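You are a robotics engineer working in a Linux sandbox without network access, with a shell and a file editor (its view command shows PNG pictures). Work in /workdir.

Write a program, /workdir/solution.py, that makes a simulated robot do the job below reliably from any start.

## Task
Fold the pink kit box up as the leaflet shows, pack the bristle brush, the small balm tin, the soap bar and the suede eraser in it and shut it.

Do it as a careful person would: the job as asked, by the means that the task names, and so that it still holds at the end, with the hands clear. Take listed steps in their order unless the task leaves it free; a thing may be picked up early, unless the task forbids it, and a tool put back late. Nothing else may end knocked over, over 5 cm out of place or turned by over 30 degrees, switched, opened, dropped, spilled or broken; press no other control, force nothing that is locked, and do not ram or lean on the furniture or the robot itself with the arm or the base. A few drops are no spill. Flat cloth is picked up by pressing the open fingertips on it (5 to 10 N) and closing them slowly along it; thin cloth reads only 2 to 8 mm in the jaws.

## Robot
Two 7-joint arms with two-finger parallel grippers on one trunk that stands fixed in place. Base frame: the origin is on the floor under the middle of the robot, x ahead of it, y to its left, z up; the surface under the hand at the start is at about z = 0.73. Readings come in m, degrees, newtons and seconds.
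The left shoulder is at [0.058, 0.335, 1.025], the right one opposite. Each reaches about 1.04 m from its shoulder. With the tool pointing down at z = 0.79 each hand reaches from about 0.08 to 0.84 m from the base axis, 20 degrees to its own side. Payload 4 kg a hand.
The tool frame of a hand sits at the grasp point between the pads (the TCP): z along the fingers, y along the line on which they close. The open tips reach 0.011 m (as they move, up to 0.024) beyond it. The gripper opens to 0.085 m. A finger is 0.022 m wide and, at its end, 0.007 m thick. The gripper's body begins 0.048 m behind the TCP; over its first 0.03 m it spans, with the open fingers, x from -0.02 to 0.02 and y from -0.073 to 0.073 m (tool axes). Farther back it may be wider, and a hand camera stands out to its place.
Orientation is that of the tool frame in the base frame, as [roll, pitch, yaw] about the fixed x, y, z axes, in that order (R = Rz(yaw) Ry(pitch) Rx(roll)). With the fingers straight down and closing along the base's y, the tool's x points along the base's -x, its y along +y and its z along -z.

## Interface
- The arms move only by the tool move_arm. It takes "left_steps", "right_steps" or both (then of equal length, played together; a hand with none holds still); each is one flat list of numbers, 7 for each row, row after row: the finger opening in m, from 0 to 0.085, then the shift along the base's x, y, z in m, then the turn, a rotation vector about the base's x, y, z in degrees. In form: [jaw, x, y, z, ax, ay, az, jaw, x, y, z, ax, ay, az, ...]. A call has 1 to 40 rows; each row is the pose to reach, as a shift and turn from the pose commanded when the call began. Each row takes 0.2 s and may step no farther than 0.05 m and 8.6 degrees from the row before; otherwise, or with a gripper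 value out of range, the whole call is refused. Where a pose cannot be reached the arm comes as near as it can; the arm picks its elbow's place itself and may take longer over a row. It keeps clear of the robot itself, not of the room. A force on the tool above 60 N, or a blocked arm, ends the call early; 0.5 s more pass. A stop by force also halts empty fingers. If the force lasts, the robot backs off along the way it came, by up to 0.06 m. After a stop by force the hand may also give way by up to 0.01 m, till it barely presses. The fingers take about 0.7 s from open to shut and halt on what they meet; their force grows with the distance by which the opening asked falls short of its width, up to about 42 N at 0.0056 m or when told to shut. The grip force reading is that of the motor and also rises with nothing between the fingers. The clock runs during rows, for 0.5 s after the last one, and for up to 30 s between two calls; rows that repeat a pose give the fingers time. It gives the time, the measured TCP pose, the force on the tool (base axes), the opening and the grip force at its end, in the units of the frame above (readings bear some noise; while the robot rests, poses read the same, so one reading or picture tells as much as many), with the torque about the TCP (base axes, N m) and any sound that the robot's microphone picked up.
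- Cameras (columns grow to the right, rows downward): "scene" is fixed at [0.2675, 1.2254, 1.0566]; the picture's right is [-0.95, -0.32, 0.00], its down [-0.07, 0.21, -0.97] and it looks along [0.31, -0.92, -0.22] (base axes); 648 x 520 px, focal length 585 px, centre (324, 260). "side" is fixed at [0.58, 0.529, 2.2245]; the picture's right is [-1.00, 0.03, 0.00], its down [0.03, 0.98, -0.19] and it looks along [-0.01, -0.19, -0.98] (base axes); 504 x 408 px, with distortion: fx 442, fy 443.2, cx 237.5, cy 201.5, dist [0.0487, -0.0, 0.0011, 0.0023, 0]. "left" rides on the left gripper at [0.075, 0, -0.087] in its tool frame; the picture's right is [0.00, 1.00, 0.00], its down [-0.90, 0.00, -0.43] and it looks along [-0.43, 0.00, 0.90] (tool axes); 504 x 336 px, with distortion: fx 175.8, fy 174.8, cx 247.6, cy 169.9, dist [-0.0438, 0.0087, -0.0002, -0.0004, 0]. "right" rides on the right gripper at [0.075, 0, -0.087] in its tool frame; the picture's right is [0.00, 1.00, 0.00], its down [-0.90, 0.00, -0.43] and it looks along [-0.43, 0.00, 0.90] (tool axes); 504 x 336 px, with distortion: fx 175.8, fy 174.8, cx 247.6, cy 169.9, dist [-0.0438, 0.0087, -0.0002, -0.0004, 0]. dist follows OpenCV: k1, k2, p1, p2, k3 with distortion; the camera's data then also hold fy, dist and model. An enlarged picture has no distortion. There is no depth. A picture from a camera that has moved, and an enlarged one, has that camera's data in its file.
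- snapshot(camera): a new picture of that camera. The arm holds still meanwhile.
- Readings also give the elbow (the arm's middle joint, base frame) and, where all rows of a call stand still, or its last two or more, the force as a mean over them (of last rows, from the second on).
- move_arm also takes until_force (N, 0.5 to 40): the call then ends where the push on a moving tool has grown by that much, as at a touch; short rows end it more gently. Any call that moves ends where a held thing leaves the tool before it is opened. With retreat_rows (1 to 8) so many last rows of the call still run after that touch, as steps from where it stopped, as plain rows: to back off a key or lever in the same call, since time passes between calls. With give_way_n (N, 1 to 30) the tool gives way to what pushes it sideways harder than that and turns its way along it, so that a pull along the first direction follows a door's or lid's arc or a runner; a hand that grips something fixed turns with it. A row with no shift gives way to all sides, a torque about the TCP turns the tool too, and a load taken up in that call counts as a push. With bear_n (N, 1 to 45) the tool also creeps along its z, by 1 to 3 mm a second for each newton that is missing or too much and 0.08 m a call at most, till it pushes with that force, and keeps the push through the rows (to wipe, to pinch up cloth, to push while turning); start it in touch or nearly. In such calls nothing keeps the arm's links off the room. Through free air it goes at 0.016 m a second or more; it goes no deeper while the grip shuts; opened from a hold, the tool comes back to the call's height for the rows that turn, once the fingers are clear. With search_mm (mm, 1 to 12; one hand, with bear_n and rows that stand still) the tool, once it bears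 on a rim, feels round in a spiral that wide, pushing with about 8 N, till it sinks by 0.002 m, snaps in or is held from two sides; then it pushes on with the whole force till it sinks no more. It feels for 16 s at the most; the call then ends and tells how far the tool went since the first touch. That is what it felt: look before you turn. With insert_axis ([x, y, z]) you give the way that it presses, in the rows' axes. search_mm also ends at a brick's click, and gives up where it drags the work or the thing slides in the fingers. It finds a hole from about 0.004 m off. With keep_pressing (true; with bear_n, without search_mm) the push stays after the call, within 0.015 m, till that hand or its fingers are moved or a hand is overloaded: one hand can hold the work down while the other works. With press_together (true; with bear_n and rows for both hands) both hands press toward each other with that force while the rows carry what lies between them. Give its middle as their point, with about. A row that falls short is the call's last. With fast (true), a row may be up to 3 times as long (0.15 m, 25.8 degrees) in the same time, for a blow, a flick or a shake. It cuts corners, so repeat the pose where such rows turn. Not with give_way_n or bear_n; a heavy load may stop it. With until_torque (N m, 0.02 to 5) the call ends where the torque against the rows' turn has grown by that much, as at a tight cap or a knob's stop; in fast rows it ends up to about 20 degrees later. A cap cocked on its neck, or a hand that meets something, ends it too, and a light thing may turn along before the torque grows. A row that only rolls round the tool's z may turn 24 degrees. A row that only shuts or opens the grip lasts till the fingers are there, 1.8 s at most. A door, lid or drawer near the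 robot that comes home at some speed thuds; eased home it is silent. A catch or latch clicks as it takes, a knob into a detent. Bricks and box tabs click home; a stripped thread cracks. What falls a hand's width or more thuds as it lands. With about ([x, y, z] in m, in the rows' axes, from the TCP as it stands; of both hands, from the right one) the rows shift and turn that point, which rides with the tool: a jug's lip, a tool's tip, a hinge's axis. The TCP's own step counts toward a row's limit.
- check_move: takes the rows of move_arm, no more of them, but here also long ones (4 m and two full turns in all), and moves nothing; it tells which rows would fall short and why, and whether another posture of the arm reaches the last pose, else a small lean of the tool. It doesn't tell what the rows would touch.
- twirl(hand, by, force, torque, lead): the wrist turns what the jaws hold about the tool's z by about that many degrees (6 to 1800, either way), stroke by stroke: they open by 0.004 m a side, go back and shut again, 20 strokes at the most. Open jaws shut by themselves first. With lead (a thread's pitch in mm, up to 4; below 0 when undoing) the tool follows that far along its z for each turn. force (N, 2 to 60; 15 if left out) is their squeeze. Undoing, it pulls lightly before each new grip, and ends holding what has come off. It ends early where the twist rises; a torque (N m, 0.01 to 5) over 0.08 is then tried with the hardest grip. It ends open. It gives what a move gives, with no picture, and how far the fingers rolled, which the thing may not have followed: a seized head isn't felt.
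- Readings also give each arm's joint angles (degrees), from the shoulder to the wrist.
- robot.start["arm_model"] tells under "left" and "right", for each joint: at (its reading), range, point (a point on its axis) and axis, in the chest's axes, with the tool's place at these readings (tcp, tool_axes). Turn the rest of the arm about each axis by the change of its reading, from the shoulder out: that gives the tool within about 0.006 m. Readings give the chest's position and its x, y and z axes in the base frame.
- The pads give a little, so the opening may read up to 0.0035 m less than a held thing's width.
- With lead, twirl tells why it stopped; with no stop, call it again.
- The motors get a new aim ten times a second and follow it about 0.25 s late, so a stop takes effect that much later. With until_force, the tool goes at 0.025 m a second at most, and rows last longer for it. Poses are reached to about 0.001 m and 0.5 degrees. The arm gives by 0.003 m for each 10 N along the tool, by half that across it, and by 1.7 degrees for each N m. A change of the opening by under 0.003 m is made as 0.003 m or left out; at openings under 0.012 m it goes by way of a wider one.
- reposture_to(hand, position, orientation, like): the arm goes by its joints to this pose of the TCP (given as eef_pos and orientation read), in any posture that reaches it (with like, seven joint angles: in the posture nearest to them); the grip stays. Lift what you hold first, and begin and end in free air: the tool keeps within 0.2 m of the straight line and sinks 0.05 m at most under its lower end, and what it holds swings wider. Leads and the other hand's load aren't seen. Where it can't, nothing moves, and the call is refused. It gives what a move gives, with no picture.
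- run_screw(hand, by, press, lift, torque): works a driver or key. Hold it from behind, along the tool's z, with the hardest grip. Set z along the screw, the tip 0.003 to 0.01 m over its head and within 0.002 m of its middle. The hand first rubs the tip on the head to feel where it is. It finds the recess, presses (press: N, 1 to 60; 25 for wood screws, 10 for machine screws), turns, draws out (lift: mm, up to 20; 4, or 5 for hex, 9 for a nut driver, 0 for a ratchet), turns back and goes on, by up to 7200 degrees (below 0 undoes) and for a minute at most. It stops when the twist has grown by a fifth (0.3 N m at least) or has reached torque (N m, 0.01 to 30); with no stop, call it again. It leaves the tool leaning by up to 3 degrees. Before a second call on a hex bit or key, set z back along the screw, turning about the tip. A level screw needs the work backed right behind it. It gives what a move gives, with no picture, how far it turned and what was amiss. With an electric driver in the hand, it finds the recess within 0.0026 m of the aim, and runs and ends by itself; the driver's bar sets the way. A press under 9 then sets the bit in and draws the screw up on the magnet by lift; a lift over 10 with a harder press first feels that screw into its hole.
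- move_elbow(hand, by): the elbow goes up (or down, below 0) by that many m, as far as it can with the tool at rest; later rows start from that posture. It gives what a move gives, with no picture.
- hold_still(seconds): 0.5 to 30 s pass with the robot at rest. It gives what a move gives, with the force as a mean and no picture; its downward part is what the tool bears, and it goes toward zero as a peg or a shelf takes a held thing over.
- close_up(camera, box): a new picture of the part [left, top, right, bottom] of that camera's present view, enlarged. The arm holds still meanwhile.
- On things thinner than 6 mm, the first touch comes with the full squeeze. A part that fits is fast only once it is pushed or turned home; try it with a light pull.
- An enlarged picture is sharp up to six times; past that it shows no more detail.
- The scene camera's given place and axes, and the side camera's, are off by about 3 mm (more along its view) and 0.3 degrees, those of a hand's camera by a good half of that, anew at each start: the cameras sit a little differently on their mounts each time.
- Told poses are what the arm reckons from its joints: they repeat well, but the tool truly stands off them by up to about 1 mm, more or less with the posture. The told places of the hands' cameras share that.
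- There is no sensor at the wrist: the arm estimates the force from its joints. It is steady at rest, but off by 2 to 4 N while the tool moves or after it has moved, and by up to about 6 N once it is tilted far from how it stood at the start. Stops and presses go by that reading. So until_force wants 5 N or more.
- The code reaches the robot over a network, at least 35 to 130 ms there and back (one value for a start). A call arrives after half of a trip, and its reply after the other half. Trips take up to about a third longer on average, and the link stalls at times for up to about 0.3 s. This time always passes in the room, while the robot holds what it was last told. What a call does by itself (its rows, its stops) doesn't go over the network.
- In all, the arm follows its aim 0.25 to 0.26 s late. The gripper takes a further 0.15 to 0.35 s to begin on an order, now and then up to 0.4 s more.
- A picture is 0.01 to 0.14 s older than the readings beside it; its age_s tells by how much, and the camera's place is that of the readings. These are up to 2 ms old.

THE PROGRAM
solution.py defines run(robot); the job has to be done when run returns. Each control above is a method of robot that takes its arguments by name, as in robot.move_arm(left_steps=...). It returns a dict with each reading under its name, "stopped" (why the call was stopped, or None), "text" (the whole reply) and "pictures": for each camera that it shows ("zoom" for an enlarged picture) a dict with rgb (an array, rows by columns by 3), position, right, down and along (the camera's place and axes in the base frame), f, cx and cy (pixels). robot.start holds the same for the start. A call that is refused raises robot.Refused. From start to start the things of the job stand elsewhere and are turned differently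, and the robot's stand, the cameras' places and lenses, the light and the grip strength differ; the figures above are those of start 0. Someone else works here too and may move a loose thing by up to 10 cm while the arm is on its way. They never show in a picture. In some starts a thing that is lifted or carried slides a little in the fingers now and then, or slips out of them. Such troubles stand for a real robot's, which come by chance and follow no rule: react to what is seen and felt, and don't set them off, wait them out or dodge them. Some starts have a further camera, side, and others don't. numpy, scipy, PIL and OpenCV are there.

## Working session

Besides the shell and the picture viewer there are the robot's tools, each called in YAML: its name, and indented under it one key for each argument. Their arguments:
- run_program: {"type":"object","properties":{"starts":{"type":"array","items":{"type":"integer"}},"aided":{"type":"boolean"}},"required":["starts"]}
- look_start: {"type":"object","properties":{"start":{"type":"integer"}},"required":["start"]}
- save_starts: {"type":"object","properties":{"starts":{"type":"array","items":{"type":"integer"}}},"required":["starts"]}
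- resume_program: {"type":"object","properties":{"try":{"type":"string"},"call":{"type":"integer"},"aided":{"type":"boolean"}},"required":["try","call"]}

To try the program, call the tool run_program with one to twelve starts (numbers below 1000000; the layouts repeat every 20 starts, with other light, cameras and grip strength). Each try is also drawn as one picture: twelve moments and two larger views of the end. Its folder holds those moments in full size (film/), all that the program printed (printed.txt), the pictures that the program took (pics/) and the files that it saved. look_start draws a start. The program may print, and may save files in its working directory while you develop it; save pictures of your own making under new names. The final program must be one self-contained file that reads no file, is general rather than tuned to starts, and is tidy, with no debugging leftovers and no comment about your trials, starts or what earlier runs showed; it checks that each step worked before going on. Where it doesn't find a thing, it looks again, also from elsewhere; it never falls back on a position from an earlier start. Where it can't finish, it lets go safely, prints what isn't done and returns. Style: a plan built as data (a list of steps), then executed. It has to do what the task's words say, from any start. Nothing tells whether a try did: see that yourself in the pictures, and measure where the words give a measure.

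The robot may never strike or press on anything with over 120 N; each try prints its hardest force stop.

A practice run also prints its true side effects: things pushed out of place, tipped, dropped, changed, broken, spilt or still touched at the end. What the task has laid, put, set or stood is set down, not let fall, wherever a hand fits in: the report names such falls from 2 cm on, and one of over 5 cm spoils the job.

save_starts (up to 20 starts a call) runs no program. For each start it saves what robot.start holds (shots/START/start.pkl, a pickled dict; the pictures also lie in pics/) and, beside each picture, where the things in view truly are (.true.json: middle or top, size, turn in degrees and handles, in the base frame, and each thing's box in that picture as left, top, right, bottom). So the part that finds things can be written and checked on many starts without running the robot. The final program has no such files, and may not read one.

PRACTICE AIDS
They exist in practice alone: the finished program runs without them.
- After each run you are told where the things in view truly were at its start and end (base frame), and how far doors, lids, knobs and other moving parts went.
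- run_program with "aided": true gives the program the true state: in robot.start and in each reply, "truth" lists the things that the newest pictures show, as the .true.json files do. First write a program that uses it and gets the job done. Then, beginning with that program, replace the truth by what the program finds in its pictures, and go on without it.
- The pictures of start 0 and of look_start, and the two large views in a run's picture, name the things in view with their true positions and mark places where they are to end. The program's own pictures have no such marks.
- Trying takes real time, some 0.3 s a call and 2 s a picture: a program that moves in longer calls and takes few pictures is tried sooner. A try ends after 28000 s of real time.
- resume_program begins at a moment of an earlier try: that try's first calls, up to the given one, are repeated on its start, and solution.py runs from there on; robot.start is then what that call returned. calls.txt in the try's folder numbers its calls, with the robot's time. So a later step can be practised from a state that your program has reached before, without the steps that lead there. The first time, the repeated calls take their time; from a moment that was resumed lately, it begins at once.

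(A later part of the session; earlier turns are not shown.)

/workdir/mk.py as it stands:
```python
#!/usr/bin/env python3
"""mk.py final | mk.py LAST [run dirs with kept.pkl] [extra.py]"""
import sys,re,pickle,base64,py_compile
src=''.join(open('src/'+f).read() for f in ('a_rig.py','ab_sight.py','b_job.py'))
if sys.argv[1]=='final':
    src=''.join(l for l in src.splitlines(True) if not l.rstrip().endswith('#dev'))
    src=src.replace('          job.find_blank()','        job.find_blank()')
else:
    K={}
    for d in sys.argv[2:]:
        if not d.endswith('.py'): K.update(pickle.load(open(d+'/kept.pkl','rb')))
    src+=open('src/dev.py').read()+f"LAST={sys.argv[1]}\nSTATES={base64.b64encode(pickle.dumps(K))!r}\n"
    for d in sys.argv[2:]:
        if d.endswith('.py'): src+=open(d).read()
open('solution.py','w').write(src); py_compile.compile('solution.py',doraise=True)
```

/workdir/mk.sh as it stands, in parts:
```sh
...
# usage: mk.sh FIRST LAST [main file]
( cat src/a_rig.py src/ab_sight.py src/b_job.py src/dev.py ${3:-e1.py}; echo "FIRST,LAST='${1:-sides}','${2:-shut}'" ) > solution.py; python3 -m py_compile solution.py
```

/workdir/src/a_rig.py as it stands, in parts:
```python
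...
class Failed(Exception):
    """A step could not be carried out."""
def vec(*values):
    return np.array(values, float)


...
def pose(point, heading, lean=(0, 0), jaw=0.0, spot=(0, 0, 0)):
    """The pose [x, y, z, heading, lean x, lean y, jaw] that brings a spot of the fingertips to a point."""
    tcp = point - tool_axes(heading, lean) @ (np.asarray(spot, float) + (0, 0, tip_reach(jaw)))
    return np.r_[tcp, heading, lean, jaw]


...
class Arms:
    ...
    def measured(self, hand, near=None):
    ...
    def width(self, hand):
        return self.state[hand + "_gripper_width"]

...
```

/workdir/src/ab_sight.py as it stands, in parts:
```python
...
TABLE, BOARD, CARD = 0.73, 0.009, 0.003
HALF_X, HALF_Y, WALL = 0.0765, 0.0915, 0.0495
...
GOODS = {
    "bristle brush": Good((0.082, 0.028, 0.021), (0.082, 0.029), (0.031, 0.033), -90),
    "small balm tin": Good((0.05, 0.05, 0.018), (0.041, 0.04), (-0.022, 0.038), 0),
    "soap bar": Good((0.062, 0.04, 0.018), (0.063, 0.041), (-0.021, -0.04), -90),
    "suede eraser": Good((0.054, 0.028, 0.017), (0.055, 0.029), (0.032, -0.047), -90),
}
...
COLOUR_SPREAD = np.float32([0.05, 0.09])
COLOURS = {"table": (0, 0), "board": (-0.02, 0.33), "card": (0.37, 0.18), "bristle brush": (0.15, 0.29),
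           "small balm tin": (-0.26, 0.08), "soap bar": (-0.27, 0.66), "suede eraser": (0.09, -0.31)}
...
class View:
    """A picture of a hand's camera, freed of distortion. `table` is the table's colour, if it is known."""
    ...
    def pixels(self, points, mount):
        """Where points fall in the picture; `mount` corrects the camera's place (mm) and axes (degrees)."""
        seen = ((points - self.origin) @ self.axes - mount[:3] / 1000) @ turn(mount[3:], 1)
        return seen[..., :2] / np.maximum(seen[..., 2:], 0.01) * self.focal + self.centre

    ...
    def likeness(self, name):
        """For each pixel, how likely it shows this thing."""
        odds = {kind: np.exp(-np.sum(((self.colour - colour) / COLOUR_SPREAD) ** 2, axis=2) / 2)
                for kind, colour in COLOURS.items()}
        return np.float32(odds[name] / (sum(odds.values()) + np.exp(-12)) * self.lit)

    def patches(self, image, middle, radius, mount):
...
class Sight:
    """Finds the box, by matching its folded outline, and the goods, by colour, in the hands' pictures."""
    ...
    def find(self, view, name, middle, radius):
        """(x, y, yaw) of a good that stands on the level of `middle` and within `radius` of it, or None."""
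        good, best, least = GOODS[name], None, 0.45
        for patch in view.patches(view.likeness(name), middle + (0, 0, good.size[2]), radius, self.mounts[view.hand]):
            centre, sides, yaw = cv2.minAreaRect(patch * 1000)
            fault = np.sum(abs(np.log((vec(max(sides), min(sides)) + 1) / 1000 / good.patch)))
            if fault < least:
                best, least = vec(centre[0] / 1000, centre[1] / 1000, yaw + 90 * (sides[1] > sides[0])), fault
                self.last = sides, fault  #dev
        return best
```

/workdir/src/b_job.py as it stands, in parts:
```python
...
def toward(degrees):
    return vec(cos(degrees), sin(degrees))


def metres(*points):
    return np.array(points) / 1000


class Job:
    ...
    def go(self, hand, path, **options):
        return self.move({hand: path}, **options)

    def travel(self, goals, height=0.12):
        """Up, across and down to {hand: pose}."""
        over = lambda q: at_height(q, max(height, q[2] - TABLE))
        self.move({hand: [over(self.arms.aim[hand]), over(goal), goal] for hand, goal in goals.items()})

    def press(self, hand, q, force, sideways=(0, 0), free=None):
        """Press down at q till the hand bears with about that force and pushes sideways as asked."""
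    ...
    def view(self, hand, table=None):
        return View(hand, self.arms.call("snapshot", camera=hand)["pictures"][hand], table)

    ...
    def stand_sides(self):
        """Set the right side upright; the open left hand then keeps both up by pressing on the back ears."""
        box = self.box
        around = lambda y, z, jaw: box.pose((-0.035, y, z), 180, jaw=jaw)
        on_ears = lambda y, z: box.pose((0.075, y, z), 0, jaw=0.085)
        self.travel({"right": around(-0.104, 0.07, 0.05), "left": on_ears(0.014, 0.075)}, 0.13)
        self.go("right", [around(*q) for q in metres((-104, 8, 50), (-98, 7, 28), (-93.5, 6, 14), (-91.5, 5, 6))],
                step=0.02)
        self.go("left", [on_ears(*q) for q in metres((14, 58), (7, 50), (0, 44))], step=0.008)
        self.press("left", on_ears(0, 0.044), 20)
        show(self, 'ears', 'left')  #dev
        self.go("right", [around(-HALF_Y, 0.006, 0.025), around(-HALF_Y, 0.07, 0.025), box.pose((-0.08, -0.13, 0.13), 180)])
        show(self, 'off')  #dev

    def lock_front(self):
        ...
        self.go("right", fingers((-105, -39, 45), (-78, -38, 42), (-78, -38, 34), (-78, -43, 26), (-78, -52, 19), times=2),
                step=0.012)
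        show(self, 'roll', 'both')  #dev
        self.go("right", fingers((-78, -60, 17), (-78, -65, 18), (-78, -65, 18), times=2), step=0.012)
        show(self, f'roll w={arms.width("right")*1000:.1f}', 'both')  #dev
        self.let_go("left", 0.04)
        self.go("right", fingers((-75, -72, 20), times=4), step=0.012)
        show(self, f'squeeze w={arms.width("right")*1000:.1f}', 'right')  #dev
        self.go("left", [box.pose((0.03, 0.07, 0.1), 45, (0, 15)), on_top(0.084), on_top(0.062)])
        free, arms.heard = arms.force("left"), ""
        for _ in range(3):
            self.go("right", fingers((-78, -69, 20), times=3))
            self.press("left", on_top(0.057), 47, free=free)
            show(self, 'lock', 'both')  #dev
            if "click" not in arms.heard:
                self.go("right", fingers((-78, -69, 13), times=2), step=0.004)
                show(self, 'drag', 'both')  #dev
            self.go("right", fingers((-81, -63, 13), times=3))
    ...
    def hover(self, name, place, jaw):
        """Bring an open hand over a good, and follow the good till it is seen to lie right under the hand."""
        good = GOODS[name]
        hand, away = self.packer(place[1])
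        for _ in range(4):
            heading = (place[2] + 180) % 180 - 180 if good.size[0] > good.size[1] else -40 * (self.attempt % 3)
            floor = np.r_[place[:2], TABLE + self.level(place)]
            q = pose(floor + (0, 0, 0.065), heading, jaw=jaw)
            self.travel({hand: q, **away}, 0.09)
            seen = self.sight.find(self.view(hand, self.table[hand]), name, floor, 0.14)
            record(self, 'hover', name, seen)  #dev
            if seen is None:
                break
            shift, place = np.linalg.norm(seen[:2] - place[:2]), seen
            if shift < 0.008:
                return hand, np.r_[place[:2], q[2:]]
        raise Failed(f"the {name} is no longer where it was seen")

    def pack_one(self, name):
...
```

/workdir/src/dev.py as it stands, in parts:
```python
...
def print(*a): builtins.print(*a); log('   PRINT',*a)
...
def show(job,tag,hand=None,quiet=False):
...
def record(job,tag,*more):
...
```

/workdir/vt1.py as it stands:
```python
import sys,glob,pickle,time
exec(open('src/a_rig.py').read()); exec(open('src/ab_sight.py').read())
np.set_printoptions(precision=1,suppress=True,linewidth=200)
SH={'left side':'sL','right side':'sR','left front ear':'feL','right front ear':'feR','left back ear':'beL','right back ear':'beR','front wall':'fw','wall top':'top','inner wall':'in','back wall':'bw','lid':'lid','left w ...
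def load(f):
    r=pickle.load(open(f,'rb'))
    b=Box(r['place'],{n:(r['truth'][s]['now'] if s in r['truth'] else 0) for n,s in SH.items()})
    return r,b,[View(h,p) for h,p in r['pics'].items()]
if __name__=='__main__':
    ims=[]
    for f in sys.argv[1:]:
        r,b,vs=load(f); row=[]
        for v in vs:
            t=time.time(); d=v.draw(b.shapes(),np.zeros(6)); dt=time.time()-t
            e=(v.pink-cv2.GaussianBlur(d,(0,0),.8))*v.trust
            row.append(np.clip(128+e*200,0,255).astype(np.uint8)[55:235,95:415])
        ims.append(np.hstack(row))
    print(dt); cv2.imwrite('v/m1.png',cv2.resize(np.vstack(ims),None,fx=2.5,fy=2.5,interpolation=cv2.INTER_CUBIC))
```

View /workdir/v/m.png

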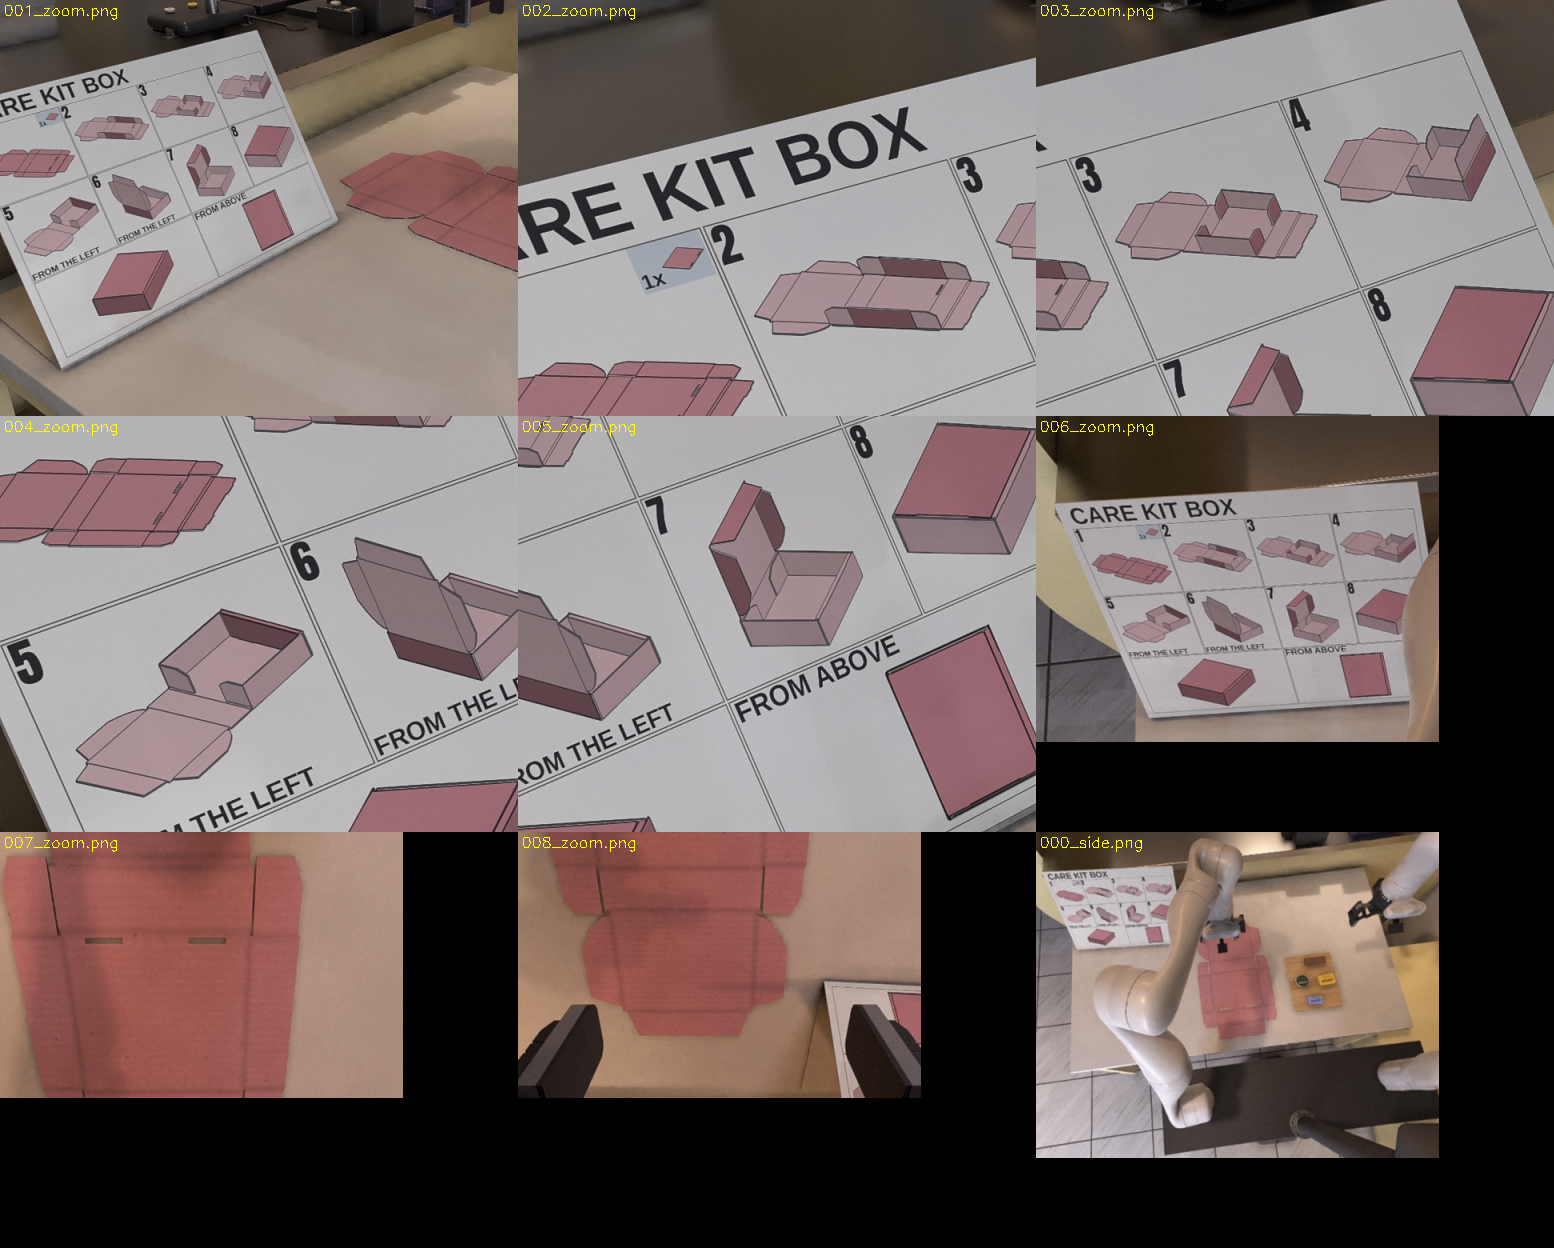

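```bash
cd /workdir && python3 - <<'EOF'
p='src/b_job.py'; s=open(p).read()
s=s.replace('''        self.go("left", [on_ears(*q) for q in metres((14, 58), (7, 50), (0, 44))], step=0.008)
        self.press("left", on_ears(0, 0.044), 20)
        show(self, 'ears', 'left')  #dev
        self.go("right", [around(-HALF_Y, 0.006, 0.025), around(-HALF_Y, 0.07, 0.025), box.pose((-0.08, -0.13, 0.13), 180)])
        show(self, 'off')  #dev
''','''        self.go("left", [on_ears(*q) for q in metres((14, 58), (7, 50), (0, 44), (0, 28))], step=0.008)
        show(self, 'ears', 'left')  #dev
        self.go("right", [around(-HALF_Y, z, 0.025) for z in (0.006, 0.07)] + [box.pose((-0.08, -0.13, 0.13), 180)])
        show(self, 'off', 'left')  #dev
        if self.arms.measured("left")[2] < on_ears(0, 0.032)[2]:
            raise Failed("the left fingers slipped off the back ears")
''')
s=s.replace('''        self.go("left", [box.pose((0.03, 0.07, 0.1), 45, (0, 15)), on_top(0.084), on_top(0.062)])
''','''        if not 0.005 < arms.width("right") < 0.014:
            raise Failed("the front wall did not fold flat round the ears")
        self.go("left", [box.pose((0.03, 0.07, 0.1), 45, (0, 15)), on_top(0.084), on_top(0.062)])
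''')
s=s.replace('''            q = pose(floor + (0, 0, 0.065), heading, jaw=jaw)
            self.travel({hand: q, **away}, 0.09)
            seen = self.sight.find(self.view(hand, self.table[hand]), name, floor, 0.14)
            record(self, 'hover', name, seen)  #dev
            if seen is None:
                break
            shift, place = np.linalg.norm(seen[:2] - place[:2]), seen
            if shift < 0.008:
                return hand, np.r_[place[:2], q[2:]]
        raise Failed(f"the {name} is no longer where it was seen")
''','''            for back, height in ((0, 0.065), (0.075, 0.1)):  # a highlight may hide its colour from one place
                self.travel({hand: pose(floor + (*(-back * toward(heading)), height), heading, jaw=jaw), **away}, 0.09)
                seen = self.sight.find(self.view(hand, self.table[hand]), name, floor, 0.14)
                record(self, 'hover', name, seen)  #dev
                if seen is not None:
                    break
            else:
                break
            shift, place = np.linalg.norm(seen[:2] - place[:2]), seen
            if shift < 0.008:
                q = pose(np.r_[place[:2], floor[2] + 0.065], heading, jaw=jaw)
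                self.go(hand, [q])
                return hand, q
        raise Failed(f"the {name} is no longer where it was seen")
''')
open(p,'w').write(s)
EOF
cat > vt8.py <<'EOF'
from vt1 import *
S=Sight()
rows=[]
for f in sorted(glob.glob('runs/05[0-9]*/rec_*.pkl')):
    if not any(k in f for k in ('seek','hover','_pack.')): continue
    r=pickle.load(open(f,'rb'))
    if 'mounts' not in r: continue
    S.mounts=r['mounts']; o=f[5:30]
    for h,p in r['pics'].items():
        v=View(h,p,r['table'][h])
        for n in GOODS:
            if n not in r['truth']: continue
            if 'pack' not in f and r['more'][0]!=n: continue
            c=np.array(r['truth'][n]['centre']); mid=np.r_[c[:2],TABLE+(CARD if c[2]-GOODS[n].size[2]/2<0.736 else BOARD)]
            pl=S.find(v,n,mid,0.1)
            o+=f" {h[0]}:{n[-4:]} "+('-' if pl is None else f"{S.last[1]:.2f}/{np.linalg.norm(pl[:2]-c[:2])*1000:.0f}")
    print(o)
EOF
python3 vt8.py | grep -E "pack|-$|0\.[2-4]"
```

```text
052_start35/rec_21_pack.p l:rush 0.02/4 l: tin - l: bar 0.10/2 l:aser 0.20/6 r:rush 0.07/1 r: tin 0.00/2 r: bar 0.02/1 r:aser 0.05/2
052_start41/rec_22_pack.p l:rush 0.08/5 l: tin 0.04/1 l: bar 0.09/2 l:aser 0.19/5 r:rush 0.05/3 r: tin 0.07/2 r: bar 0.11/2 r:aser 0.08/0
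052_start44/rec_16_hover. r: tin 0.23/5
052_start44/rec_22_pack.p l:rush 0.10/3 l: tin 0.06/1 l: bar 0.15/6 l:aser 0.20/3 r:rush 0.07/2 r: tin 0.01/0 r: bar 0.06/1 r:aser 0.14/1
052_start53/rec_18_hover. r: bar -
052_start53/rec_20_hover. r: bar -
052_start53/rec_23_pack.p l:rush 0.07/4 l: tin 0.04/0 l: bar - l:aser 0.22/4 r:rush 0.05/3 r: tin 0.04/2 r: bar - r:aser 0.17/3
052_start53/rec_25_hover. r: bar -
052_start53/rec_27_hover. r: bar -
052_start53/rec_28_pack.p l:rush 0.43/8 l: tin 0.04/1 l: bar - l:aser 0.22/4 r:rush 0.05/3 r: tin 0.05/1 r: bar - r:aser 0.14/2
052_start53/rec_30_hover. r: bar -
052_start53/rec_32_hover. r: bar -
052_start53/rec_33_pack.p l:rush 0.09/4 l: tin 0.04/1 l: bar - l:aser 0.22/4 r:rush 0.01/2 r: tin 0.10/1 r: bar - r:aser 0.17/2
052_start53/rec_35_hover. r: bar -
052_start53/rec_37_hover. r: bar -
052_start53/rec_38_pack.p l:rush 0.10/4 l: tin 0.05/1 l: bar - l:aser 0.22/3 r:rush 0.00/3 r: tin 0.08/1 r: bar - r:aser 0.14/2
```

```bash
cd /workdir && cat > vt9.py <<'EOF'
from vt1 import *
np.set_printoptions(precision=2)
S=Sight(); ims=[]
pat=sys.argv[1]; name=sys.argv[2]
for f in sorted(glob.glob(pat)):
    if not any(k in f for k in ('seek','hover','_pack.')): continue
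    r=pickle.load(open(f,'rb'))
    if 'mounts' not in r or name not in r['truth']: continue
    if 'pack' not in f and r['more'][0]!=name: continue
    for h,p in r['pics'].items():
        v=View(h,p,r['table'][h]); g=GOODS[name]
        c=np.array(r['truth'][name]['centre'])+(0,0,g.size[2]/2)
        span=np.arange(-.04,.04,.001); grid=np.dstack([*np.meshgrid(span,span),np.zeros((80,80))])+c
        px=np.float32(v.pixels(grid,r['mounts'][h]))
        lens=np.array([[v.focal[0],0,v.centre[0]],[0,v.focal[1],v.centre[1]],[0,0,1]])
        rgb=cv2.undistort(p['rgb'],lens,vec(*p['dist']))
        R=lambda im: cv2.remap(im,px,None,cv2.INTER_LINEAR)
        col=R(np.float32(v.colour))[28:52,28:52].reshape(-1,2); lit=R(v.lit)[28:52,28:52]
        print(f[5:28],h[0],np.median(col,0),col.std(0),'lit %.2f'%np.median(lit),np.median(R(rgb)[28:52,28:52].reshape(-1,3),0))
        ims.append(np.vstack([R(rgb)[...,::-1],np.dstack([np.uint8(R(v.likeness(name))*255)]*3)]))
while len(ims)%12: ims.append(ims[0]*0)
cv2.imwrite('v/m1.png',cv2.resize(np.vstack([np.hstack(ims[i:i+12]) for i in range(0,len(ims),12)]),None,fx=1.5,fy=1.5))
EOF
python3 vt9.py 'runs/052*/rec_*.pkl' 'small balm tin'
```

```text
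052_start35/rec_15_seek r [-0.24  0.09] [0.04 0.06] lit 1.00 [68. 64. 45.]
052_start35/rec_16_hove r [-0.34  0.06] [0.09 0.1 ] lit 0.99 [37. 39. 26.]
052_start35/rec_21_pack l [-0.36  0.21] [0.11 0.05] lit 0.82 [40. 40. 25.]
052_start35/rec_21_pack r [-0.35  0.08] [0.09 0.07] lit 0.96 [41.5 42.  27. ]
052_start41/rec_16_seek r [-0.24  0.08] [0.05 0.05] lit 1.00 [72. 67. 46.]
052_start41/rec_17_hove r [-0.29  0.09] [0.09 0.08] lit 1.00 [55. 52. 34.]
052_start41/rec_22_pack l [-0.37  0.24] [0.11 0.08] lit 0.83 [44. 44. 27.]
052_start41/rec_22_pack r [-0.31  0.16] [0.07 0.06] lit 1.00 [49. 47. 30.]
052_start44/rec_15_seek r [-0.26  0.08] [0.04 0.06] lit 1.00 [76.5 76.  54. ]
052_start44/rec_16_hove r [-0.38  0.14] [0.11 0.09] lit 0.87 [39. 41. 25.]
052_start44/rec_22_pack l [-0.36  0.19] [0.11 0.06] lit 1.00 [52.5 55.5 37. ]
052_start44/rec_22_pack r [-0.34  0.12] [0.08 0.06] lit 1.00 [48. 51. 34.]
052_start53/rec_15_seek r [-0.25  0.05] [0.04 0.06] lit 1.00 [72.  74.  54.5]
052_start53/rec_16_hove r [-0.32  0.1 ] [0.1  0.08] lit 1.00 [50. 54. 36.]
052_start53/rec_23_pack l [-0.37  0.14] [0.09 0.06] lit 1.00 [54.5 58.  39. ]
052_start53/rec_23_pack r [-0.3   0.09] [0.08 0.05] lit 1.00 [53.5 56.  40.5]
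052_start53/rec_28_pack l [-0.36  0.12] [0.1  0.06] lit 1.00 [51.5 54.  35. ]
052_start53/rec_28_pack r [-0.3  0.1] [0.08 0.05] lit 1.00 [51.  54.  37.5]
052_start53/rec_33_pack l [-0.37  0.15] [0.1  0.06] lit 1.00 [52. 54. 35.]
052_start53/rec_33_pack r [-0.31  0.09] [0.07 0.05] lit 1.00 [51. 55. 39.]
052_start53/rec_38_pack l [-0.36  0.13] [0.09 0.06] lit 1.00 [60. 62. 40.]
052_start53/rec_38_pack r [-0.31  0.08] [0.07 0.04] lit 1.00 [59.  62.5 45. ]
```

View /workdir/v/m1.png

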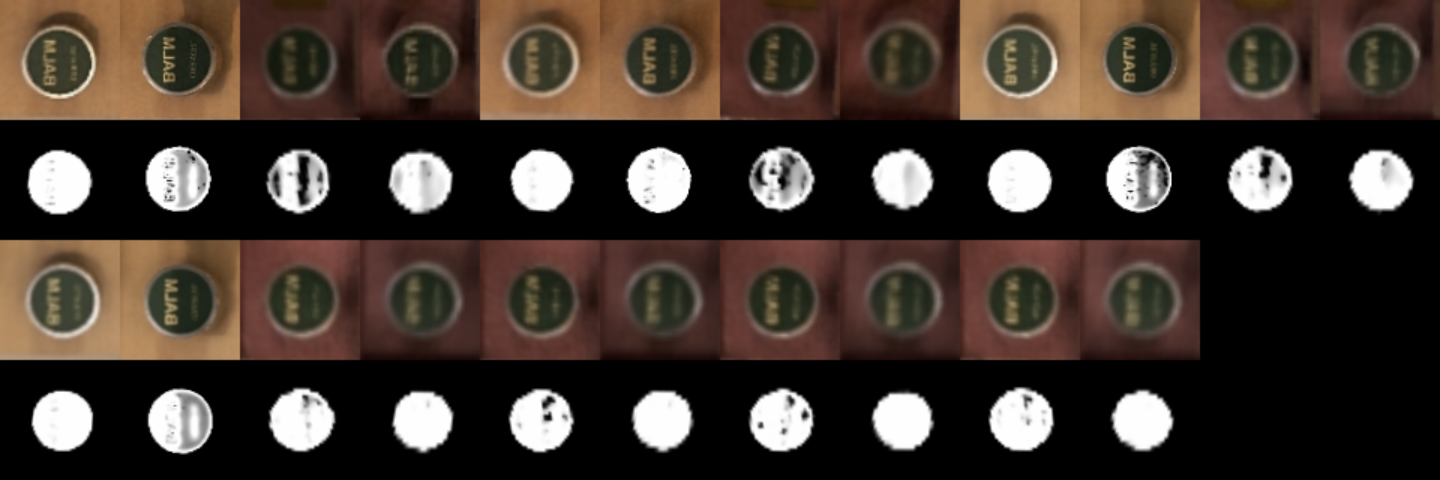

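```bash
cd /workdir && python3 - <<'EOF'
p='src/ab_sight.py'; s=open(p).read()
s=s.replace('''        """For each pixel, how likely it shows this thing."""
        odds = {kind: np.exp(-np.sum(((self.colour - colour) / COLOUR_SPREAD) ** 2, axis=2) / 2)
                for kind, colour in COLOURS.items()}
        return np.float32(odds[name] / (sum(odds.values()) + np.exp(-12)) * self.lit)
''','''        """For each pixel, how likely it shows this thing. Very dark pixels count only if they are green."""
        seen = np.maximum(self.colour, (-0.3, -1))
        odds = {kind: np.exp(-np.sum(((seen - colour) / COLOUR_SPREAD) ** 2, axis=2) / 2)
                for kind, colour in COLOURS.items()}
        return np.float32(odds[name] / (sum(odds.values()) + np.exp(-12)) * np.maximum(self.lit, seen[..., 0] < -0.2))
''')
s=s.replace("good, best, least = GOODS[name], None, 0.45","good, best, least = GOODS[name], None, 0.35")
open(p,'w').write(s)
EOF
python3 vt8.py | grep -E "pack|-$|0\.[2-4]"; ./mk.py 99
```

```text
052_start35/rec_21_pack.p l:rush 0.02/4 l: tin 0.04/1 l: bar 0.11/3 l:aser 0.20/6 r:rush 0.07/1 r: tin 0.00/2 r: bar 0.02/1 r:aser 0.05/2
052_start41/rec_22_pack.p l:rush 0.08/5 l: tin 0.06/1 l: bar 0.20/4 l:aser 0.19/5 r:rush 0.05/3 r: tin 0.07/2 r: bar 0.11/2 r:aser 0.08/0
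052_start44/rec_22_pack.p l:rush 0.10/3 l: tin 0.06/1 l: bar 0.15/6 l:aser 0.20/3 r:rush 0.07/2 r: tin 0.01/0 r: bar 0.06/1 r:aser 0.14/1
052_start53/rec_18_hover. r: bar -
052_start53/rec_20_hover. r: bar -
052_start53/rec_23_pack.p l:rush 0.07/4 l: tin 0.04/0 l: bar - l:aser 0.22/4 r:rush 0.05/3 r: tin 0.04/2 r: bar - r:aser 0.17/3
052_start53/rec_25_hover. r: bar -
052_start53/rec_27_hover. r: bar -
052_start53/rec_28_pack.p l:rush - l: tin 0.05/1 l: bar - l:aser 0.22/4 r:rush 0.05/3 r: tin 0.05/1 r: bar - r:aser 0.14/2
052_start53/rec_30_hover. r: bar -
052_start53/rec_32_hover. r: bar -
052_start53/rec_33_pack.p l:rush 0.09/4 l: tin 0.04/1 l: bar - l:aser 0.22/4 r:rush 0.01/2 r: tin 0.10/1 r: bar - r:aser 0.17/2
052_start53/rec_35_hover. r: bar -
052_start53/rec_37_hover. r: bar -
052_start53/rec_38_pack.p l:rush 0.10/4 l: tin 0.05/1 l: bar - l:aser 0.22/3 r:rush 0.00/3 r: tin 0.08/1 r: bar - r:aser 0.14/2
```

run_program:
  starts: [53,41,63,65,68,69,70,76,77,79]
  aided: true

```text
start 53: the program ran to its end; ended at 531 s after 281 calls; force stops 0; side effects: none; picture: runs/055_start53/film.png
truly, at the start (base frame, m): pink kit box middle [0.452, 0.161, 0.731], turned -92.0 degrees; bristle brush middle [0.505, -0.16, 0.749], turned -90.0 degrees; pink kit box inside top [0.454, 0.161, 0.733], turned -92.0 degrees; small balm tin middle [0.43, -0.095, 0.748], turned -90.0 degrees; soap bar middle [0.425, -0.188, 0.748], turned -86.0 degrees; suede eraser middle [0.352, -0.13, 0.747], turned -95.0 degrees; pink kit box back wall middle [0.553, 0.159, 0.731], turned to -0.0 degrees (shut 90.0, open 0.0); pink kit box left back ear middle [0.556, 0.275, 0.731], turned to 0.0 degrees (shut 90.0, open 0.0); pink kit box left side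 middle [0.455, 0.278, 0.731], turned to 0.0 degrees (shut 90.0, open 0.0); pink kit box lid middle [0.649, 0.156, 0.731], turned to 0.0 degrees (shut 90.0, open 0.0); pink kit box right back ear middle [0.55, 0.043, 0.731], turned to 0.0 degrees (shut 90.0, open 0.0); pink kit box right side middle [0.449, 0.045, 0.731], turned to 0.0 degrees (shut 90.0, open 0.0); pink kit box front wall middle [0.351, 0.164, 0.731], turned to -0.0 degrees (shut 90.0, open 0.0); pink kit box left lid wing middle [0.655, 0.262, 0.731], turned to 0.0 degrees (shut 90.0, open 0.0); pink kit box left front ear middle [0.353, 0.28, 0.731], turned to -0.0 degrees (shut 90.0, open 0.0); pink kit box wall top middle [0.323, 0.165, 0.731], turned to -0.0 degrees (shut 90.0, open 0.0)
truly, at the end (base frame, m): pink kit box middle [0.443, 0.163, 0.731], turned -91.0 degrees; bristle brush middle [0.475, 0.197, 0.743], turned -91.0 degrees; pink kit box inside top [0.445, 0.163, 0.733], turned -91.0 degrees; small balm tin middle [0.422, 0.201, 0.742], turned -90.0 degrees; soap bar middle [0.424, 0.12, 0.742], turned -90.0 degrees; suede eraser middle [0.478, 0.117, 0.741], turned -90.0 degrees; pink kit box left back ear middle [0.517, 0.226, 0.756], turned to 89.8 degrees (shut 90.0, open 0.0); pink kit box left lid wing middle [0.447, 0.251, 0.758], turned to 87.8 degrees (shut 90.0, open 0.0); pink kit box right lid wing middle [0.445, 0.075, 0.758], turned to 87.8 degrees (shut 90.0, open 0.0); pink kit box right back ear middle [0.516, 0.098, 0.756], turned to 89.8 degrees (shut 90.0, open 0.0); pink kit box left side middle [0.444, 0.255, 0.756], turned to 89.5 degrees (shut 90.0, open 0.0); pink kit box right side middle [0.442, 0.071, 0.756], turned to 89.5 degrees (shut 90.0, open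 0.0); pink kit box lid middle [0.448, 0.163, 0.777], turned to 92.4 degrees (shut 90.0, open 0.0); pink kit box back wall middle [0.52, 0.162, 0.756], turned to 90.3 degrees (shut 90.0, open 0.0); pink kit box wall top middle [0.37, 0.164, 0.78], turned to 92.6 degrees (shut 90.0, open 0.0); pink kit box left front ear middle [0.371, 0.226, 0.756], turned to 89.6 degrees (shut 90.0, open 0.0)
truly, parts that move: pink kit box back wall turns from 90 (shut) to 0 (open) degrees: -0 at the start, -1.2 to 90.6 on the way, 90.3 at the end; pink kit box left back ear turns from 90 (shut) to 0 (open) degrees: 0 at the start, -3.3 to 172 on the way, 89.8 at the end; pink kit box left side turns from 90 (shut) to 0 (open) degrees: 0 at the start, 0 to 136.4 on the way, 89.5 at the end; pink kit box lid turns from 90 (shut) to 0 (open) degrees: 0 at the start, -0.6 to 92.4 on the way, 92.4 at the end; pink kit box right back ear turns from 90 (shut) to 0 (open) degrees: 0 at the start, -4 to 172 on the way, 89.8 at the end; pink kit box right side turns from 90 (shut) to 0 (open) degrees: 0 at the start, 0 to 136.8 on the way, 89.5 at the end; pink kit box front wall turns from 90 (shut) to 0 (open) degrees: -0 at the start, -0.1 to 90.5 on the way, 89.4 at the end; pink kit box left lid wing turns from 90 (shut) to 0 (open) degrees: 0 at the start, 0 to 94.1 on the way, 87.8 at the end
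The box is folded, packed and shut.

start 41: the program ran to its end; ended at 533 s after 281 calls; force stops 0; side effects: none; picture: runs/055_start41/film.png
truly, at the start (base frame, m): pink kit box middle [0.435, 0.155, 0.731], turned -90.0 degrees; bristle brush middle [0.505, -0.16, 0.749], turned -90.0 degrees; pink kit box inside top [0.437, 0.155, 0.733], turned -90.0 degrees; small balm tin middle [0.43, -0.095, 0.748], turned -90.0 degrees; soap bar middle [0.425, -0.188, 0.748], turned -86.0 degrees; suede eraser middle [0.352, -0.13, 0.747], turned -95.0 degrees; pink kit box back wall middle [0.537, 0.155, 0.731], turned to -0.0 degrees (shut 90.0, open 0.0); pink kit box left back ear middle [0.536, 0.271, 0.731], turned to 0.0 degrees (shut 90.0, open 0.0); pink kit box lid middle [0.633, 0.155, 0.731], turned to 0.0 degrees (shut 90.0, open 0.0); pink kit box left side middle [0.435, 0.271, 0.731], turned to 0.0 degrees (shut 90.0, open 0.0); pink kit box right back ear middle [0.536, 0.039, 0.731], turned to 0.0 degrees (shut 90.0, open 0.0); pink kit box left lid wing middle [0.636, 0.261, 0.731], turned to 0.0 degrees (shut 90.0, open 0.0); pink kit box right side middle [0.435, 0.039, 0.731], turned to 0.0 degrees (shut 90.0, open 0.0); pink kit box right lid wing middle [0.636, 0.049, 0.731], turned to 0.0 degrees (shut 90.0, open 0.0); pink kit box front wall middle [0.334, 0.155, 0.731], turned to -0.0 degrees (shut 90.0, open 0.0); pink kit box left front ear middle [0.333, 0.271, 0.731], turned to -0.0 degrees (shut 90.0, open 0.0)
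truly, at the end (base frame, m): pink kit box middle [0.443, 0.159, 0.731], turned -89.0 degrees; bristle brush middle [0.473, 0.193, 0.743], turned -89.0 degrees; pink kit box inside top [0.444, 0.16, 0.733], turned -89.0 degrees; small balm tin middle [0.42, 0.196, 0.742], turned -89.0 degrees; soap bar middle [0.422, 0.121, 0.742], turned -88.0 degrees; suede eraser middle [0.476, 0.114, 0.741], turned -89.0 degrees; pink kit box left lid wing middle [0.444, 0.247, 0.758], turned to 87.8 degrees (shut 90.0, open 0.0); pink kit box left back ear middle [0.515, 0.224, 0.756], turned to 90.1 degrees (shut 90.0, open 0.0); pink kit box right lid wing middle [0.446, 0.072, 0.758], turned to 87.8 degrees (shut 90.0, open 0.0); pink kit box right back ear middle [0.517, 0.096, 0.756], turned to 90.2 degrees (shut 90.0, open 0.0); pink kit box left side middle [0.442, 0.251, 0.756], turned to 89.6 degrees (shut 90.0, open 0.0); pink kit box lid middle [0.448, 0.16, 0.777], turned to 92.5 degrees (shut 90.0, open 0.0); pink kit box right side middle [0.444, 0.068, 0.756], turned to 89.6 degrees (shut 90.0, open 0.0); pink kit box back wall middle [0.519, 0.16, 0.756], turned to 90.2 degrees (shut 90.0, open 0.0); pink kit box wall top middle [0.369, 0.159, 0.78], turned to 93.9 degrees (shut 90.0, open 0.0); pink kit box left front ear middle [0.369, 0.221, 0.756], turned to 89.6 degrees (shut 90.0, open 0.0)
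truly, parts that move: pink kit box back wall turns from 90 (shut) to 0 (open) degrees: -0 at the start, -1.4 to 90.6 on the way, 90.2 at the end; pink kit box left back ear turns from 90 (shut) to 0 (open) degrees: 0 at the start, -4.6 to 172 on the way, 90.1 at the end; pink kit box lid turns from 90 (shut) to 0 (open) degrees: 0 at the start, -0.5 to 92.5 on the way, 92.5 at the end; pink kit box left side turns from 90 (shut) to 0 (open) degrees: 0 at the start, 0 to 137.1 on the way, 89.6 at the end; pink kit box right back ear turns from 90 (shut) to 0 (open) degrees: 0 at the start, -4.3 to 172 on the way, 90.2 at the end; pink kit box left lid wing turns from 90 (shut) to 0 (open) degrees: 0 at the start, 0 to 92.9 on the way, 87.8 at the end; pink kit box right side turns from 90 (shut) to 0 (open) degrees: 0 at the start, 0 to 137 on the way, 89.6 at the end; pink kit box right lid wing turns from 90 (shut) to 0 (open) degrees: 0 at the start, 0 to 93.1 on the way, 87.8 at the end
The box is folded, packed and shut.

start 63: the program ran to its end; ended at 574 s after 296 calls; force stops 0; side effects: none; picture: runs/055_start63/film.png
truly, at the start (base frame, m): pink kit box middle [0.502, 0.123, 0.731], turned -90.0 degrees; bristle brush middle [0.555, -0.21, 0.749], turned -90.0 degrees; pink kit box inside top [0.503, 0.123, 0.733], turned -90.0 degrees; small balm tin middle [0.48, -0.145, 0.748], turned -90.0 degrees; soap bar middle [0.475, -0.238, 0.748], turned -86.0 degrees; suede eraser middle [0.402, -0.18, 0.747], turned -95.0 degrees; goods board middle [0.48, -0.19, 0.734], turned -90.0 degrees; pink kit box front wall middle [0.4, 0.123, 0.731], turned to -0.0 degrees (shut 90.0, open 0.0); pink kit box wall top middle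 [0.373, 0.123, 0.731], turned to -0.0 degrees (shut 90.0, open 0.0); pink kit box inner wall middle [0.345, 0.122, 0.731], turned to 0.0 degrees (shut 90.0, open 0.0); pink kit box right front ear middle [0.4, 0.007, 0.731], turned to -0.0 degrees (shut 90.0, open 0.0); pink kit box right side middle [0.502, 0.007, 0.731], turned to 0.0 degrees (shut 90.0, open 0.0); pink kit box left front ear middle [0.399, 0.239, 0.731], turned to -0.0 degrees (shut 90.0, open 0.0); pink kit box left side middle [0.501, 0.239, 0.731], turned to 0.0 degrees (shut 90.0, open 0.0); pink kit box back wall middle [0.603, 0.123, 0.731], turned to -0.0 degrees (shut 90.0, open 0.0); pink kit box right back ear middle [0.603, 0.007, 0.731], turned to 0.0 degrees (shut 90.0, open 0.0)
truly, at the end (base frame, m): pink kit box middle [0.441, 0.124, 0.731], turned -91.0 degrees; bristle brush middle [0.471, 0.158, 0.743], turned -91.0 degrees; pink kit box inside top [0.443, 0.124, 0.733], turned -91.0 degrees; small balm tin middle [0.418, 0.162, 0.742], turned -91.0 degrees; soap bar middle [0.42, 0.092, 0.742], turned -91.0 degrees; suede eraser middle [0.474, 0.08, 0.741], turned -90.0 degrees; pink kit box right lid wing middle [0.443, 0.036, 0.758], turned to 87.8 degrees (shut 90.0, open 0.0); pink kit box left lid wing middle [0.445, 0.212, 0.758], turned to 87.8 degrees (shut 90.0, open 0.0); pink kit box left back ear middle [0.515, 0.188, 0.756], turned to 89.8 degrees (shut 90.0, open 0.0); pink kit box right back ear middle [0.514, 0.059, 0.756], turned to 89.8 degrees (shut 90.0, open 0.0); pink kit box right side middle [0.44, 0.032, 0.756], turned to 89.5 degrees (shut 90.0, open 0.0); pink kit box left side middle [0.442, 0.216, 0.756], turned to 89.5 degrees (shut 90.0,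 open 0.0); pink kit box lid middle [0.446, 0.124, 0.777], turned to 92.3 degrees (shut 90.0, open 0.0); pink kit box back wall middle [0.518, 0.123, 0.756], turned to 90.3 degrees (shut 90.0, open 0.0); pink kit box wall top middle [0.368, 0.125, 0.781], turned to 88.5 degrees (shut 90.0, open 0.0); pink kit box right front ear middle [0.367, 0.063, 0.756], turned to 89.6 degrees (shut 90.0, open 0.0)
truly, parts that move: pink kit box front wall turns from 90 (shut) to 0 (open) degrees: -0 at the start, -0.1 to 90.5 on the way, 89.4 at the end; pink kit box wall top turns from 90 (shut) to 0 (open) degrees: -0 at the start, -0 to 91.1 on the way, 88.5 at the end; pink kit box inner wall turns from 90 (shut) to 0 (open) degrees: 0 at the start, 0 to 112.1 on the way, 90.7 at the end; pink kit box right front ear turns from 90 (shut) to 0 (open) degrees: -0 at the start, -4 to 172 on the way, 89.6 at the end; pink kit box right side turns from 90 (shut) to 0 (open) degrees: 0 at the start, 0 to 136.8 on the way, 89.5 at the end; pink kit box left front ear turns from 90 (shut) to 0 (open) degrees: -0 at the start, -3.6 to 172 on the way, 89.6 at the end; pink kit box left side turns from 90 (shut) to 0 (open) degrees: 0 at the start, 0 to 136.6 on the way, 89.5 at the end; pink kit box back wall turns from 90 (shut) to 0 (open) degrees: -0 at the start, -1.4 to 90.6 on the way, 90.3 at the end
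packing the soap bar: stopped in row 14 (right hand): the held thing left the tool; the commanded pose is now the measured one
The box is folded, packed and shut.

start 65: the program ran to its end; ended at 416 s after 186 calls; force stops 0; side effects: none; picture: runs/055_start65/film.png
truly, at the start (base frame, m): pink kit box middle [0.464, 0.113, 0.731], turned -89.0 degrees; bristle brush middle [0.505, -0.21, 0.749], turned -90.0 degrees; pink kit box inside top [0.466, 0.113, 0.733], turned -89.0 degrees; small balm tin middle [0.43, -0.145, 0.748], turned -90.0 degrees; soap bar middle [0.425, -0.238, 0.748], turned -86.0 degrees; suede eraser middle [0.352, -0.18, 0.747], turned -95.0 degrees; pink kit box back wall middle [0.565, 0.114, 0.731], turned to -0.0 degrees (shut 90.0, open 0.0); goods board middle [0.43, -0.19, 0.734], turned -90.0 degrees; pink kit box left back ear middle [0.563, 0.23, 0.731], turned to 0.0 degrees (shut 90.0, open 0.0); pink kit box right back ear middle [0.567, -0.002, 0.731], turned to 0.0 degrees (shut 90.0, open 0.0); pink kit box left side middle [0.462, 0.229, 0.731], turned to 0.0 degrees (shut 90.0, open 0.0); pink kit box lid middle [0.661, 0.116, 0.731], turned to 0.0 degrees (shut 90.0, open 0.0); pink kit box right side middle [0.466, -0.004, 0.731], turned to 0.0 degrees (shut 90.0, open 0.0); pink kit box left lid wing middle [0.663, 0.222, 0.731], turned to 0.0 degrees (shut 90.0, open 0.0); pink kit box front wall middle [0.363, 0.111, 0.731], turned to -0.0 degrees (shut 90.0, open 0.0); pink kit box right lid wing middle [0.666, 0.01, 0.731], turned to 0.0 degrees (shut 90.0, open 0.0)
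truly, at the end (base frame, m): pink kit box middle [0.569, -0.017, 0.741], turned 149.0 degrees; bristle brush middle [0.498, -0.207, 0.749], turned -99.0 degrees; pink kit box inside top [0.568, -0.019, 0.743], turned 149.0 degrees; small balm tin middle [0.43, -0.145, 0.748], turned -90.0 degrees; soap bar middle [0.425, -0.238, 0.748], turned -86.0 degrees; suede eraser middle [0.352, -0.18, 0.747], turned -95.0 degrees; pink kit box right back ear middle [0.462, -0.032, 0.785], turned to 91.4 degrees (shut 90.0, open 0.0); pink kit box right front ear middle [0.539, 0.092, 0.769], turned to 88.9 degrees (shut 90.0, open 0.0); pink kit box left back ear middle [0.597, -0.114, 0.782], turned to 91.5 degrees (shut 90.0, open 0.0); pink kit box right side middle [0.479, 0.04, 0.761], turned to 54.4 degrees (shut 90.0, open 0.0); pink kit box left front ear middle [0.672, 0.013, 0.764], turned to 85.2 degrees (shut 90.0, open 0.0); pink kit box left side middle [0.656, -0.067, 0.764], turned to 69.8 degrees (shut 90.0, open 0.0); pink kit box inner wall middle [0.639, 0.099, 0.764], turned to 49.3 degrees (shut 90.0, open 0.0); pink kit box back wall middle [0.517, -0.103, 0.754], turned to 1.0 degrees (shut 90.0, open 0.0); pink kit box front wall middle [0.621, 0.069, 0.734], turned to 13.4 degrees (shut 90.0, open 0.0); pink kit box wall top middle [0.635, 0.092, 0.739], turned to 22.2 degrees (shut 90.0, open 0.0)
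truly, parts that move: pink kit box back wall turns from 90 (shut) to 0 (open) degrees: -0 at the start, -1.1 to 1 on the way, 1 at the end; pink kit box left back ear turns from 90 (shut) to 0 (open) degrees: 0 at the start, -5.2 to 172 on the way, 91.5 at the end; pink kit box right back ear turns from 90 (shut) to 0 (open) degrees: 0 at the start, -4 to 172 on the way, 91.4 at the end; pink kit box left side turns from 90 (shut) to 0 (open) degrees: 0 at the start, 0 to 137.5 on the way, 69.8 at the end; pink kit box lid turns from 90 (shut) to 0 (open) degrees: 0 at the start, 0 to 0 on the way, -0 at the end; pink kit box right side turns from 90 (shut) to 0 (open) degrees: 0 at the start, 0 to 136.8 on the way, 54.4 at the end; pink kit box left lid wing turns from 90 (shut) to 0 (open) degrees: 0 at the start, 0 to 0 on the way, 0 at the end; pink kit box front wall turns from 90 (shut) to 0 (open) degrees: -0 at the start, -0.2 to 90.4 on the way, 13.4 at the end
roll the front wall over the ears and lock it: the front wall did not fold flat round the ears
roll the front wall over the ears and lock it: the front wall stands at 50 degrees, the wall top stands at 53 degrees, the inner wall stands at 41 degrees, the left side stands at 72 degrees, the right side stands at 71 degrees
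roll the front wall over the ears and lock it: the front wall stands at 15 degrees, the wall top stands at 0 degrees, the left side stands at 72 degrees, the right side stands at 62 degrees
roll the front wall over the ears and lock it: the front wall did not fold flat round the ears
Stopped: the box can't be made out. Not done: roll the front wall over the ears and lock it; draw the tray within reach; fold the lid's right wing; fold the lid's left wing; fold the lid's flap; raise the back wall; pack the brush, the tin, the soap and the eraser; lower the lid with its wings inside; shut the lid with its flap tucked in.

start 68: the program ran to its end; ended at 476 s after 209 calls; force stops 0; side effects: none; picture: runs/055_start68/film.png
truly, at the start (base frame, m): pink kit box middle [0.504, 0.112, 0.731], turned -87.0 degrees; bristle brush middle [0.555, -0.21, 0.749], turned -90.0 degrees; pink kit box inside top [0.505, 0.113, 0.733], turned -87.0 degrees; small balm tin middle [0.48, -0.145, 0.748], turned -90.0 degrees; soap bar middle [0.475, -0.238, 0.748], turned -86.0 degrees; suede eraser middle [0.402, -0.18, 0.747], turned -95.0 degrees; goods board middle [0.48, -0.19, 0.734], turned -90.0 degrees; pink kit box back wall middle [0.605, 0.117, 0.731], turned to -0.0 degrees (shut 90.0, open 0.0); pink kit box right side middle [0.509, -0.004, 0.731], turned to 0.0 degrees (shut 90.0, open 0.0); pink kit box left side middle [0.498, 0.228, 0.731], turned to 0.0 degrees (shut 90.0, open 0.0); pink kit box front wall middle [0.402, 0.108, 0.731], turned to -0.0 degrees (shut 90.0, open 0.0); pink kit box right back ear middle [0.61, 0.001, 0.731], turned to 0.0 degrees (shut 90.0, open 0.0); pink kit box left back ear middle [0.599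, 0.233, 0.731], turned to 0.0 degrees (shut 90.0, open 0.0); pink kit box wall top middle [0.375, 0.106, 0.731], turned to -0.0 degrees (shut 90.0, open 0.0); pink kit box lid middle [0.701, 0.122, 0.731], turned to 0.0 degrees (shut 90.0, open 0.0); pink kit box right front ear middle [0.407, -0.008, 0.731], turned to -0.0 degrees (shut 90.0, open 0.0)
truly, at the end (base frame, m): pink kit box middle [0.612, 0.007, 0.74], turned 159.0 degrees; bristle brush middle [0.551, -0.209, 0.749], turned -96.0 degrees; pink kit box inside top [0.612, 0.006, 0.742], turned 159.0 degrees; small balm tin middle [0.48, -0.145, 0.748], turned -90.0 degrees; soap bar middle [0.475, -0.238, 0.748], turned -86.0 degrees; suede eraser middle [0.402, -0.18, 0.747], turned -95.0 degrees; pink kit box right back ear middle [0.509, -0.028, 0.784], turned to 88.1 degrees (shut 90.0, open 0.0); pink kit box left back ear middle [0.656, -0.086, 0.781], turned to 85.6 degrees (shut 90.0, open 0.0); pink kit box inner wall middle [0.655, 0.119, 0.774], turned to 25.6 degrees (shut 90.0, open 0.0); pink kit box right front ear middle [0.563, 0.109, 0.769], turned to 88.4 degrees (shut 90.0, open 0.0); pink kit box left front ear middle [0.708, 0.053, 0.765], turned to 88.2 degrees (shut 90.0, open 0.0); pink kit box right side middle [0.514, 0.047, 0.76], turned to 54.3 degrees (shut 90.0, open 0.0); pink kit box left side middle [0.707, -0.027, 0.763], turned to 68.6 degrees (shut 90.0, open 0.0); pink kit box wall top middle [0.657, 0.123, 0.747], turned to 62.0 degrees (shut 90.0, open 0.0); pink kit box back wall middle [0.576, -0.087, 0.752], turned to 1.3 degrees (shut 90.0, open 0.0); pink kit box front wall middle [0.648, 0.101, 0.738], turned to 21.0 degrees (shut 90.0, open 0.0)
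truly, parts that move: pink kit box back wall turns from 90 (shut) to 0 (open) degrees: -0 at the start, -1.1 to 1.3 on the way, 1.3 at the end; pink kit box right side turns from 90 (shut) to 0 (open) degrees: 0 at the start, 0 to 137.1 on the way, 54.3 at the end; pink kit box left side turns from 90 (shut) to 0 (open) degrees: 0 at the start, 0 to 137.3 on the way, 68.6 at the end; pink kit box front wall turns from 90 (shut) to 0 (open) degrees: -0 at the start, -0.1 to 90.5 on the way, 21 at the end; pink kit box right back ear turns from 90 (shut) to 0 (open) degrees: 0 at the start, -4.5 to 172 on the way, 88.1 at the end; pink kit box left back ear turns from 90 (shut) to 0 (open) degrees: 0 at the start, -4.7 to 172 on the way, 85.6 at the end; pink kit box wall top turns from 90 (shut) to 0 (open) degrees: -0 at the start, -0 to 106.6 on the way, 62 at the end; pink kit box lid turns from 90 (shut) to 0 (open) degrees: 0 at the start, -0.2 to 0.1 on the way, -0.2 at the end
roll the front wall over the ears and lock it: the front wall did not fold flat round the ears
roll the front wall over the ears and lock it: the front wall stands at 52 degrees, the wall top stands at 47 degrees, the inner wall stands at 46 degrees, the left side stands at 72 degrees, the right side stands at 71 degrees
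roll the front wall over the ears and lock it: the front wall stands at 20 degrees, the wall top stands at 35 degrees, the inner wall stands at 37 degrees, the left side stands at 71 degrees, the right side stands at 57 degrees
roll the front wall over the ears and lock it: the front wall did not fold flat round the ears
roll the front wall over the ears and lock it: the front wall stands at 13 degrees, the wall top stands at 38 degrees, the inner wall stands at 34 degrees, the left side stands at 72 degrees, the right side stands at 70 degrees
roll the front wall over the ears and lock it: the front wall did not fold flat round the ears
Stopped: the box can't be made out. Not done: roll the front wall over the ears and lock it; draw the tray within reach; fold the lid's right wing; fold the lid's left wing; fold the lid's flap; raise the back wall; pack the brush, the tin, the soap and the eraser; lower the lid with its wings inside; shut the lid with its flap tucked in.

start 69: the program ran to its end; ended at 569 s after 304 calls; force stops 0; side effects: none; picture: runs/055_start69/film.png
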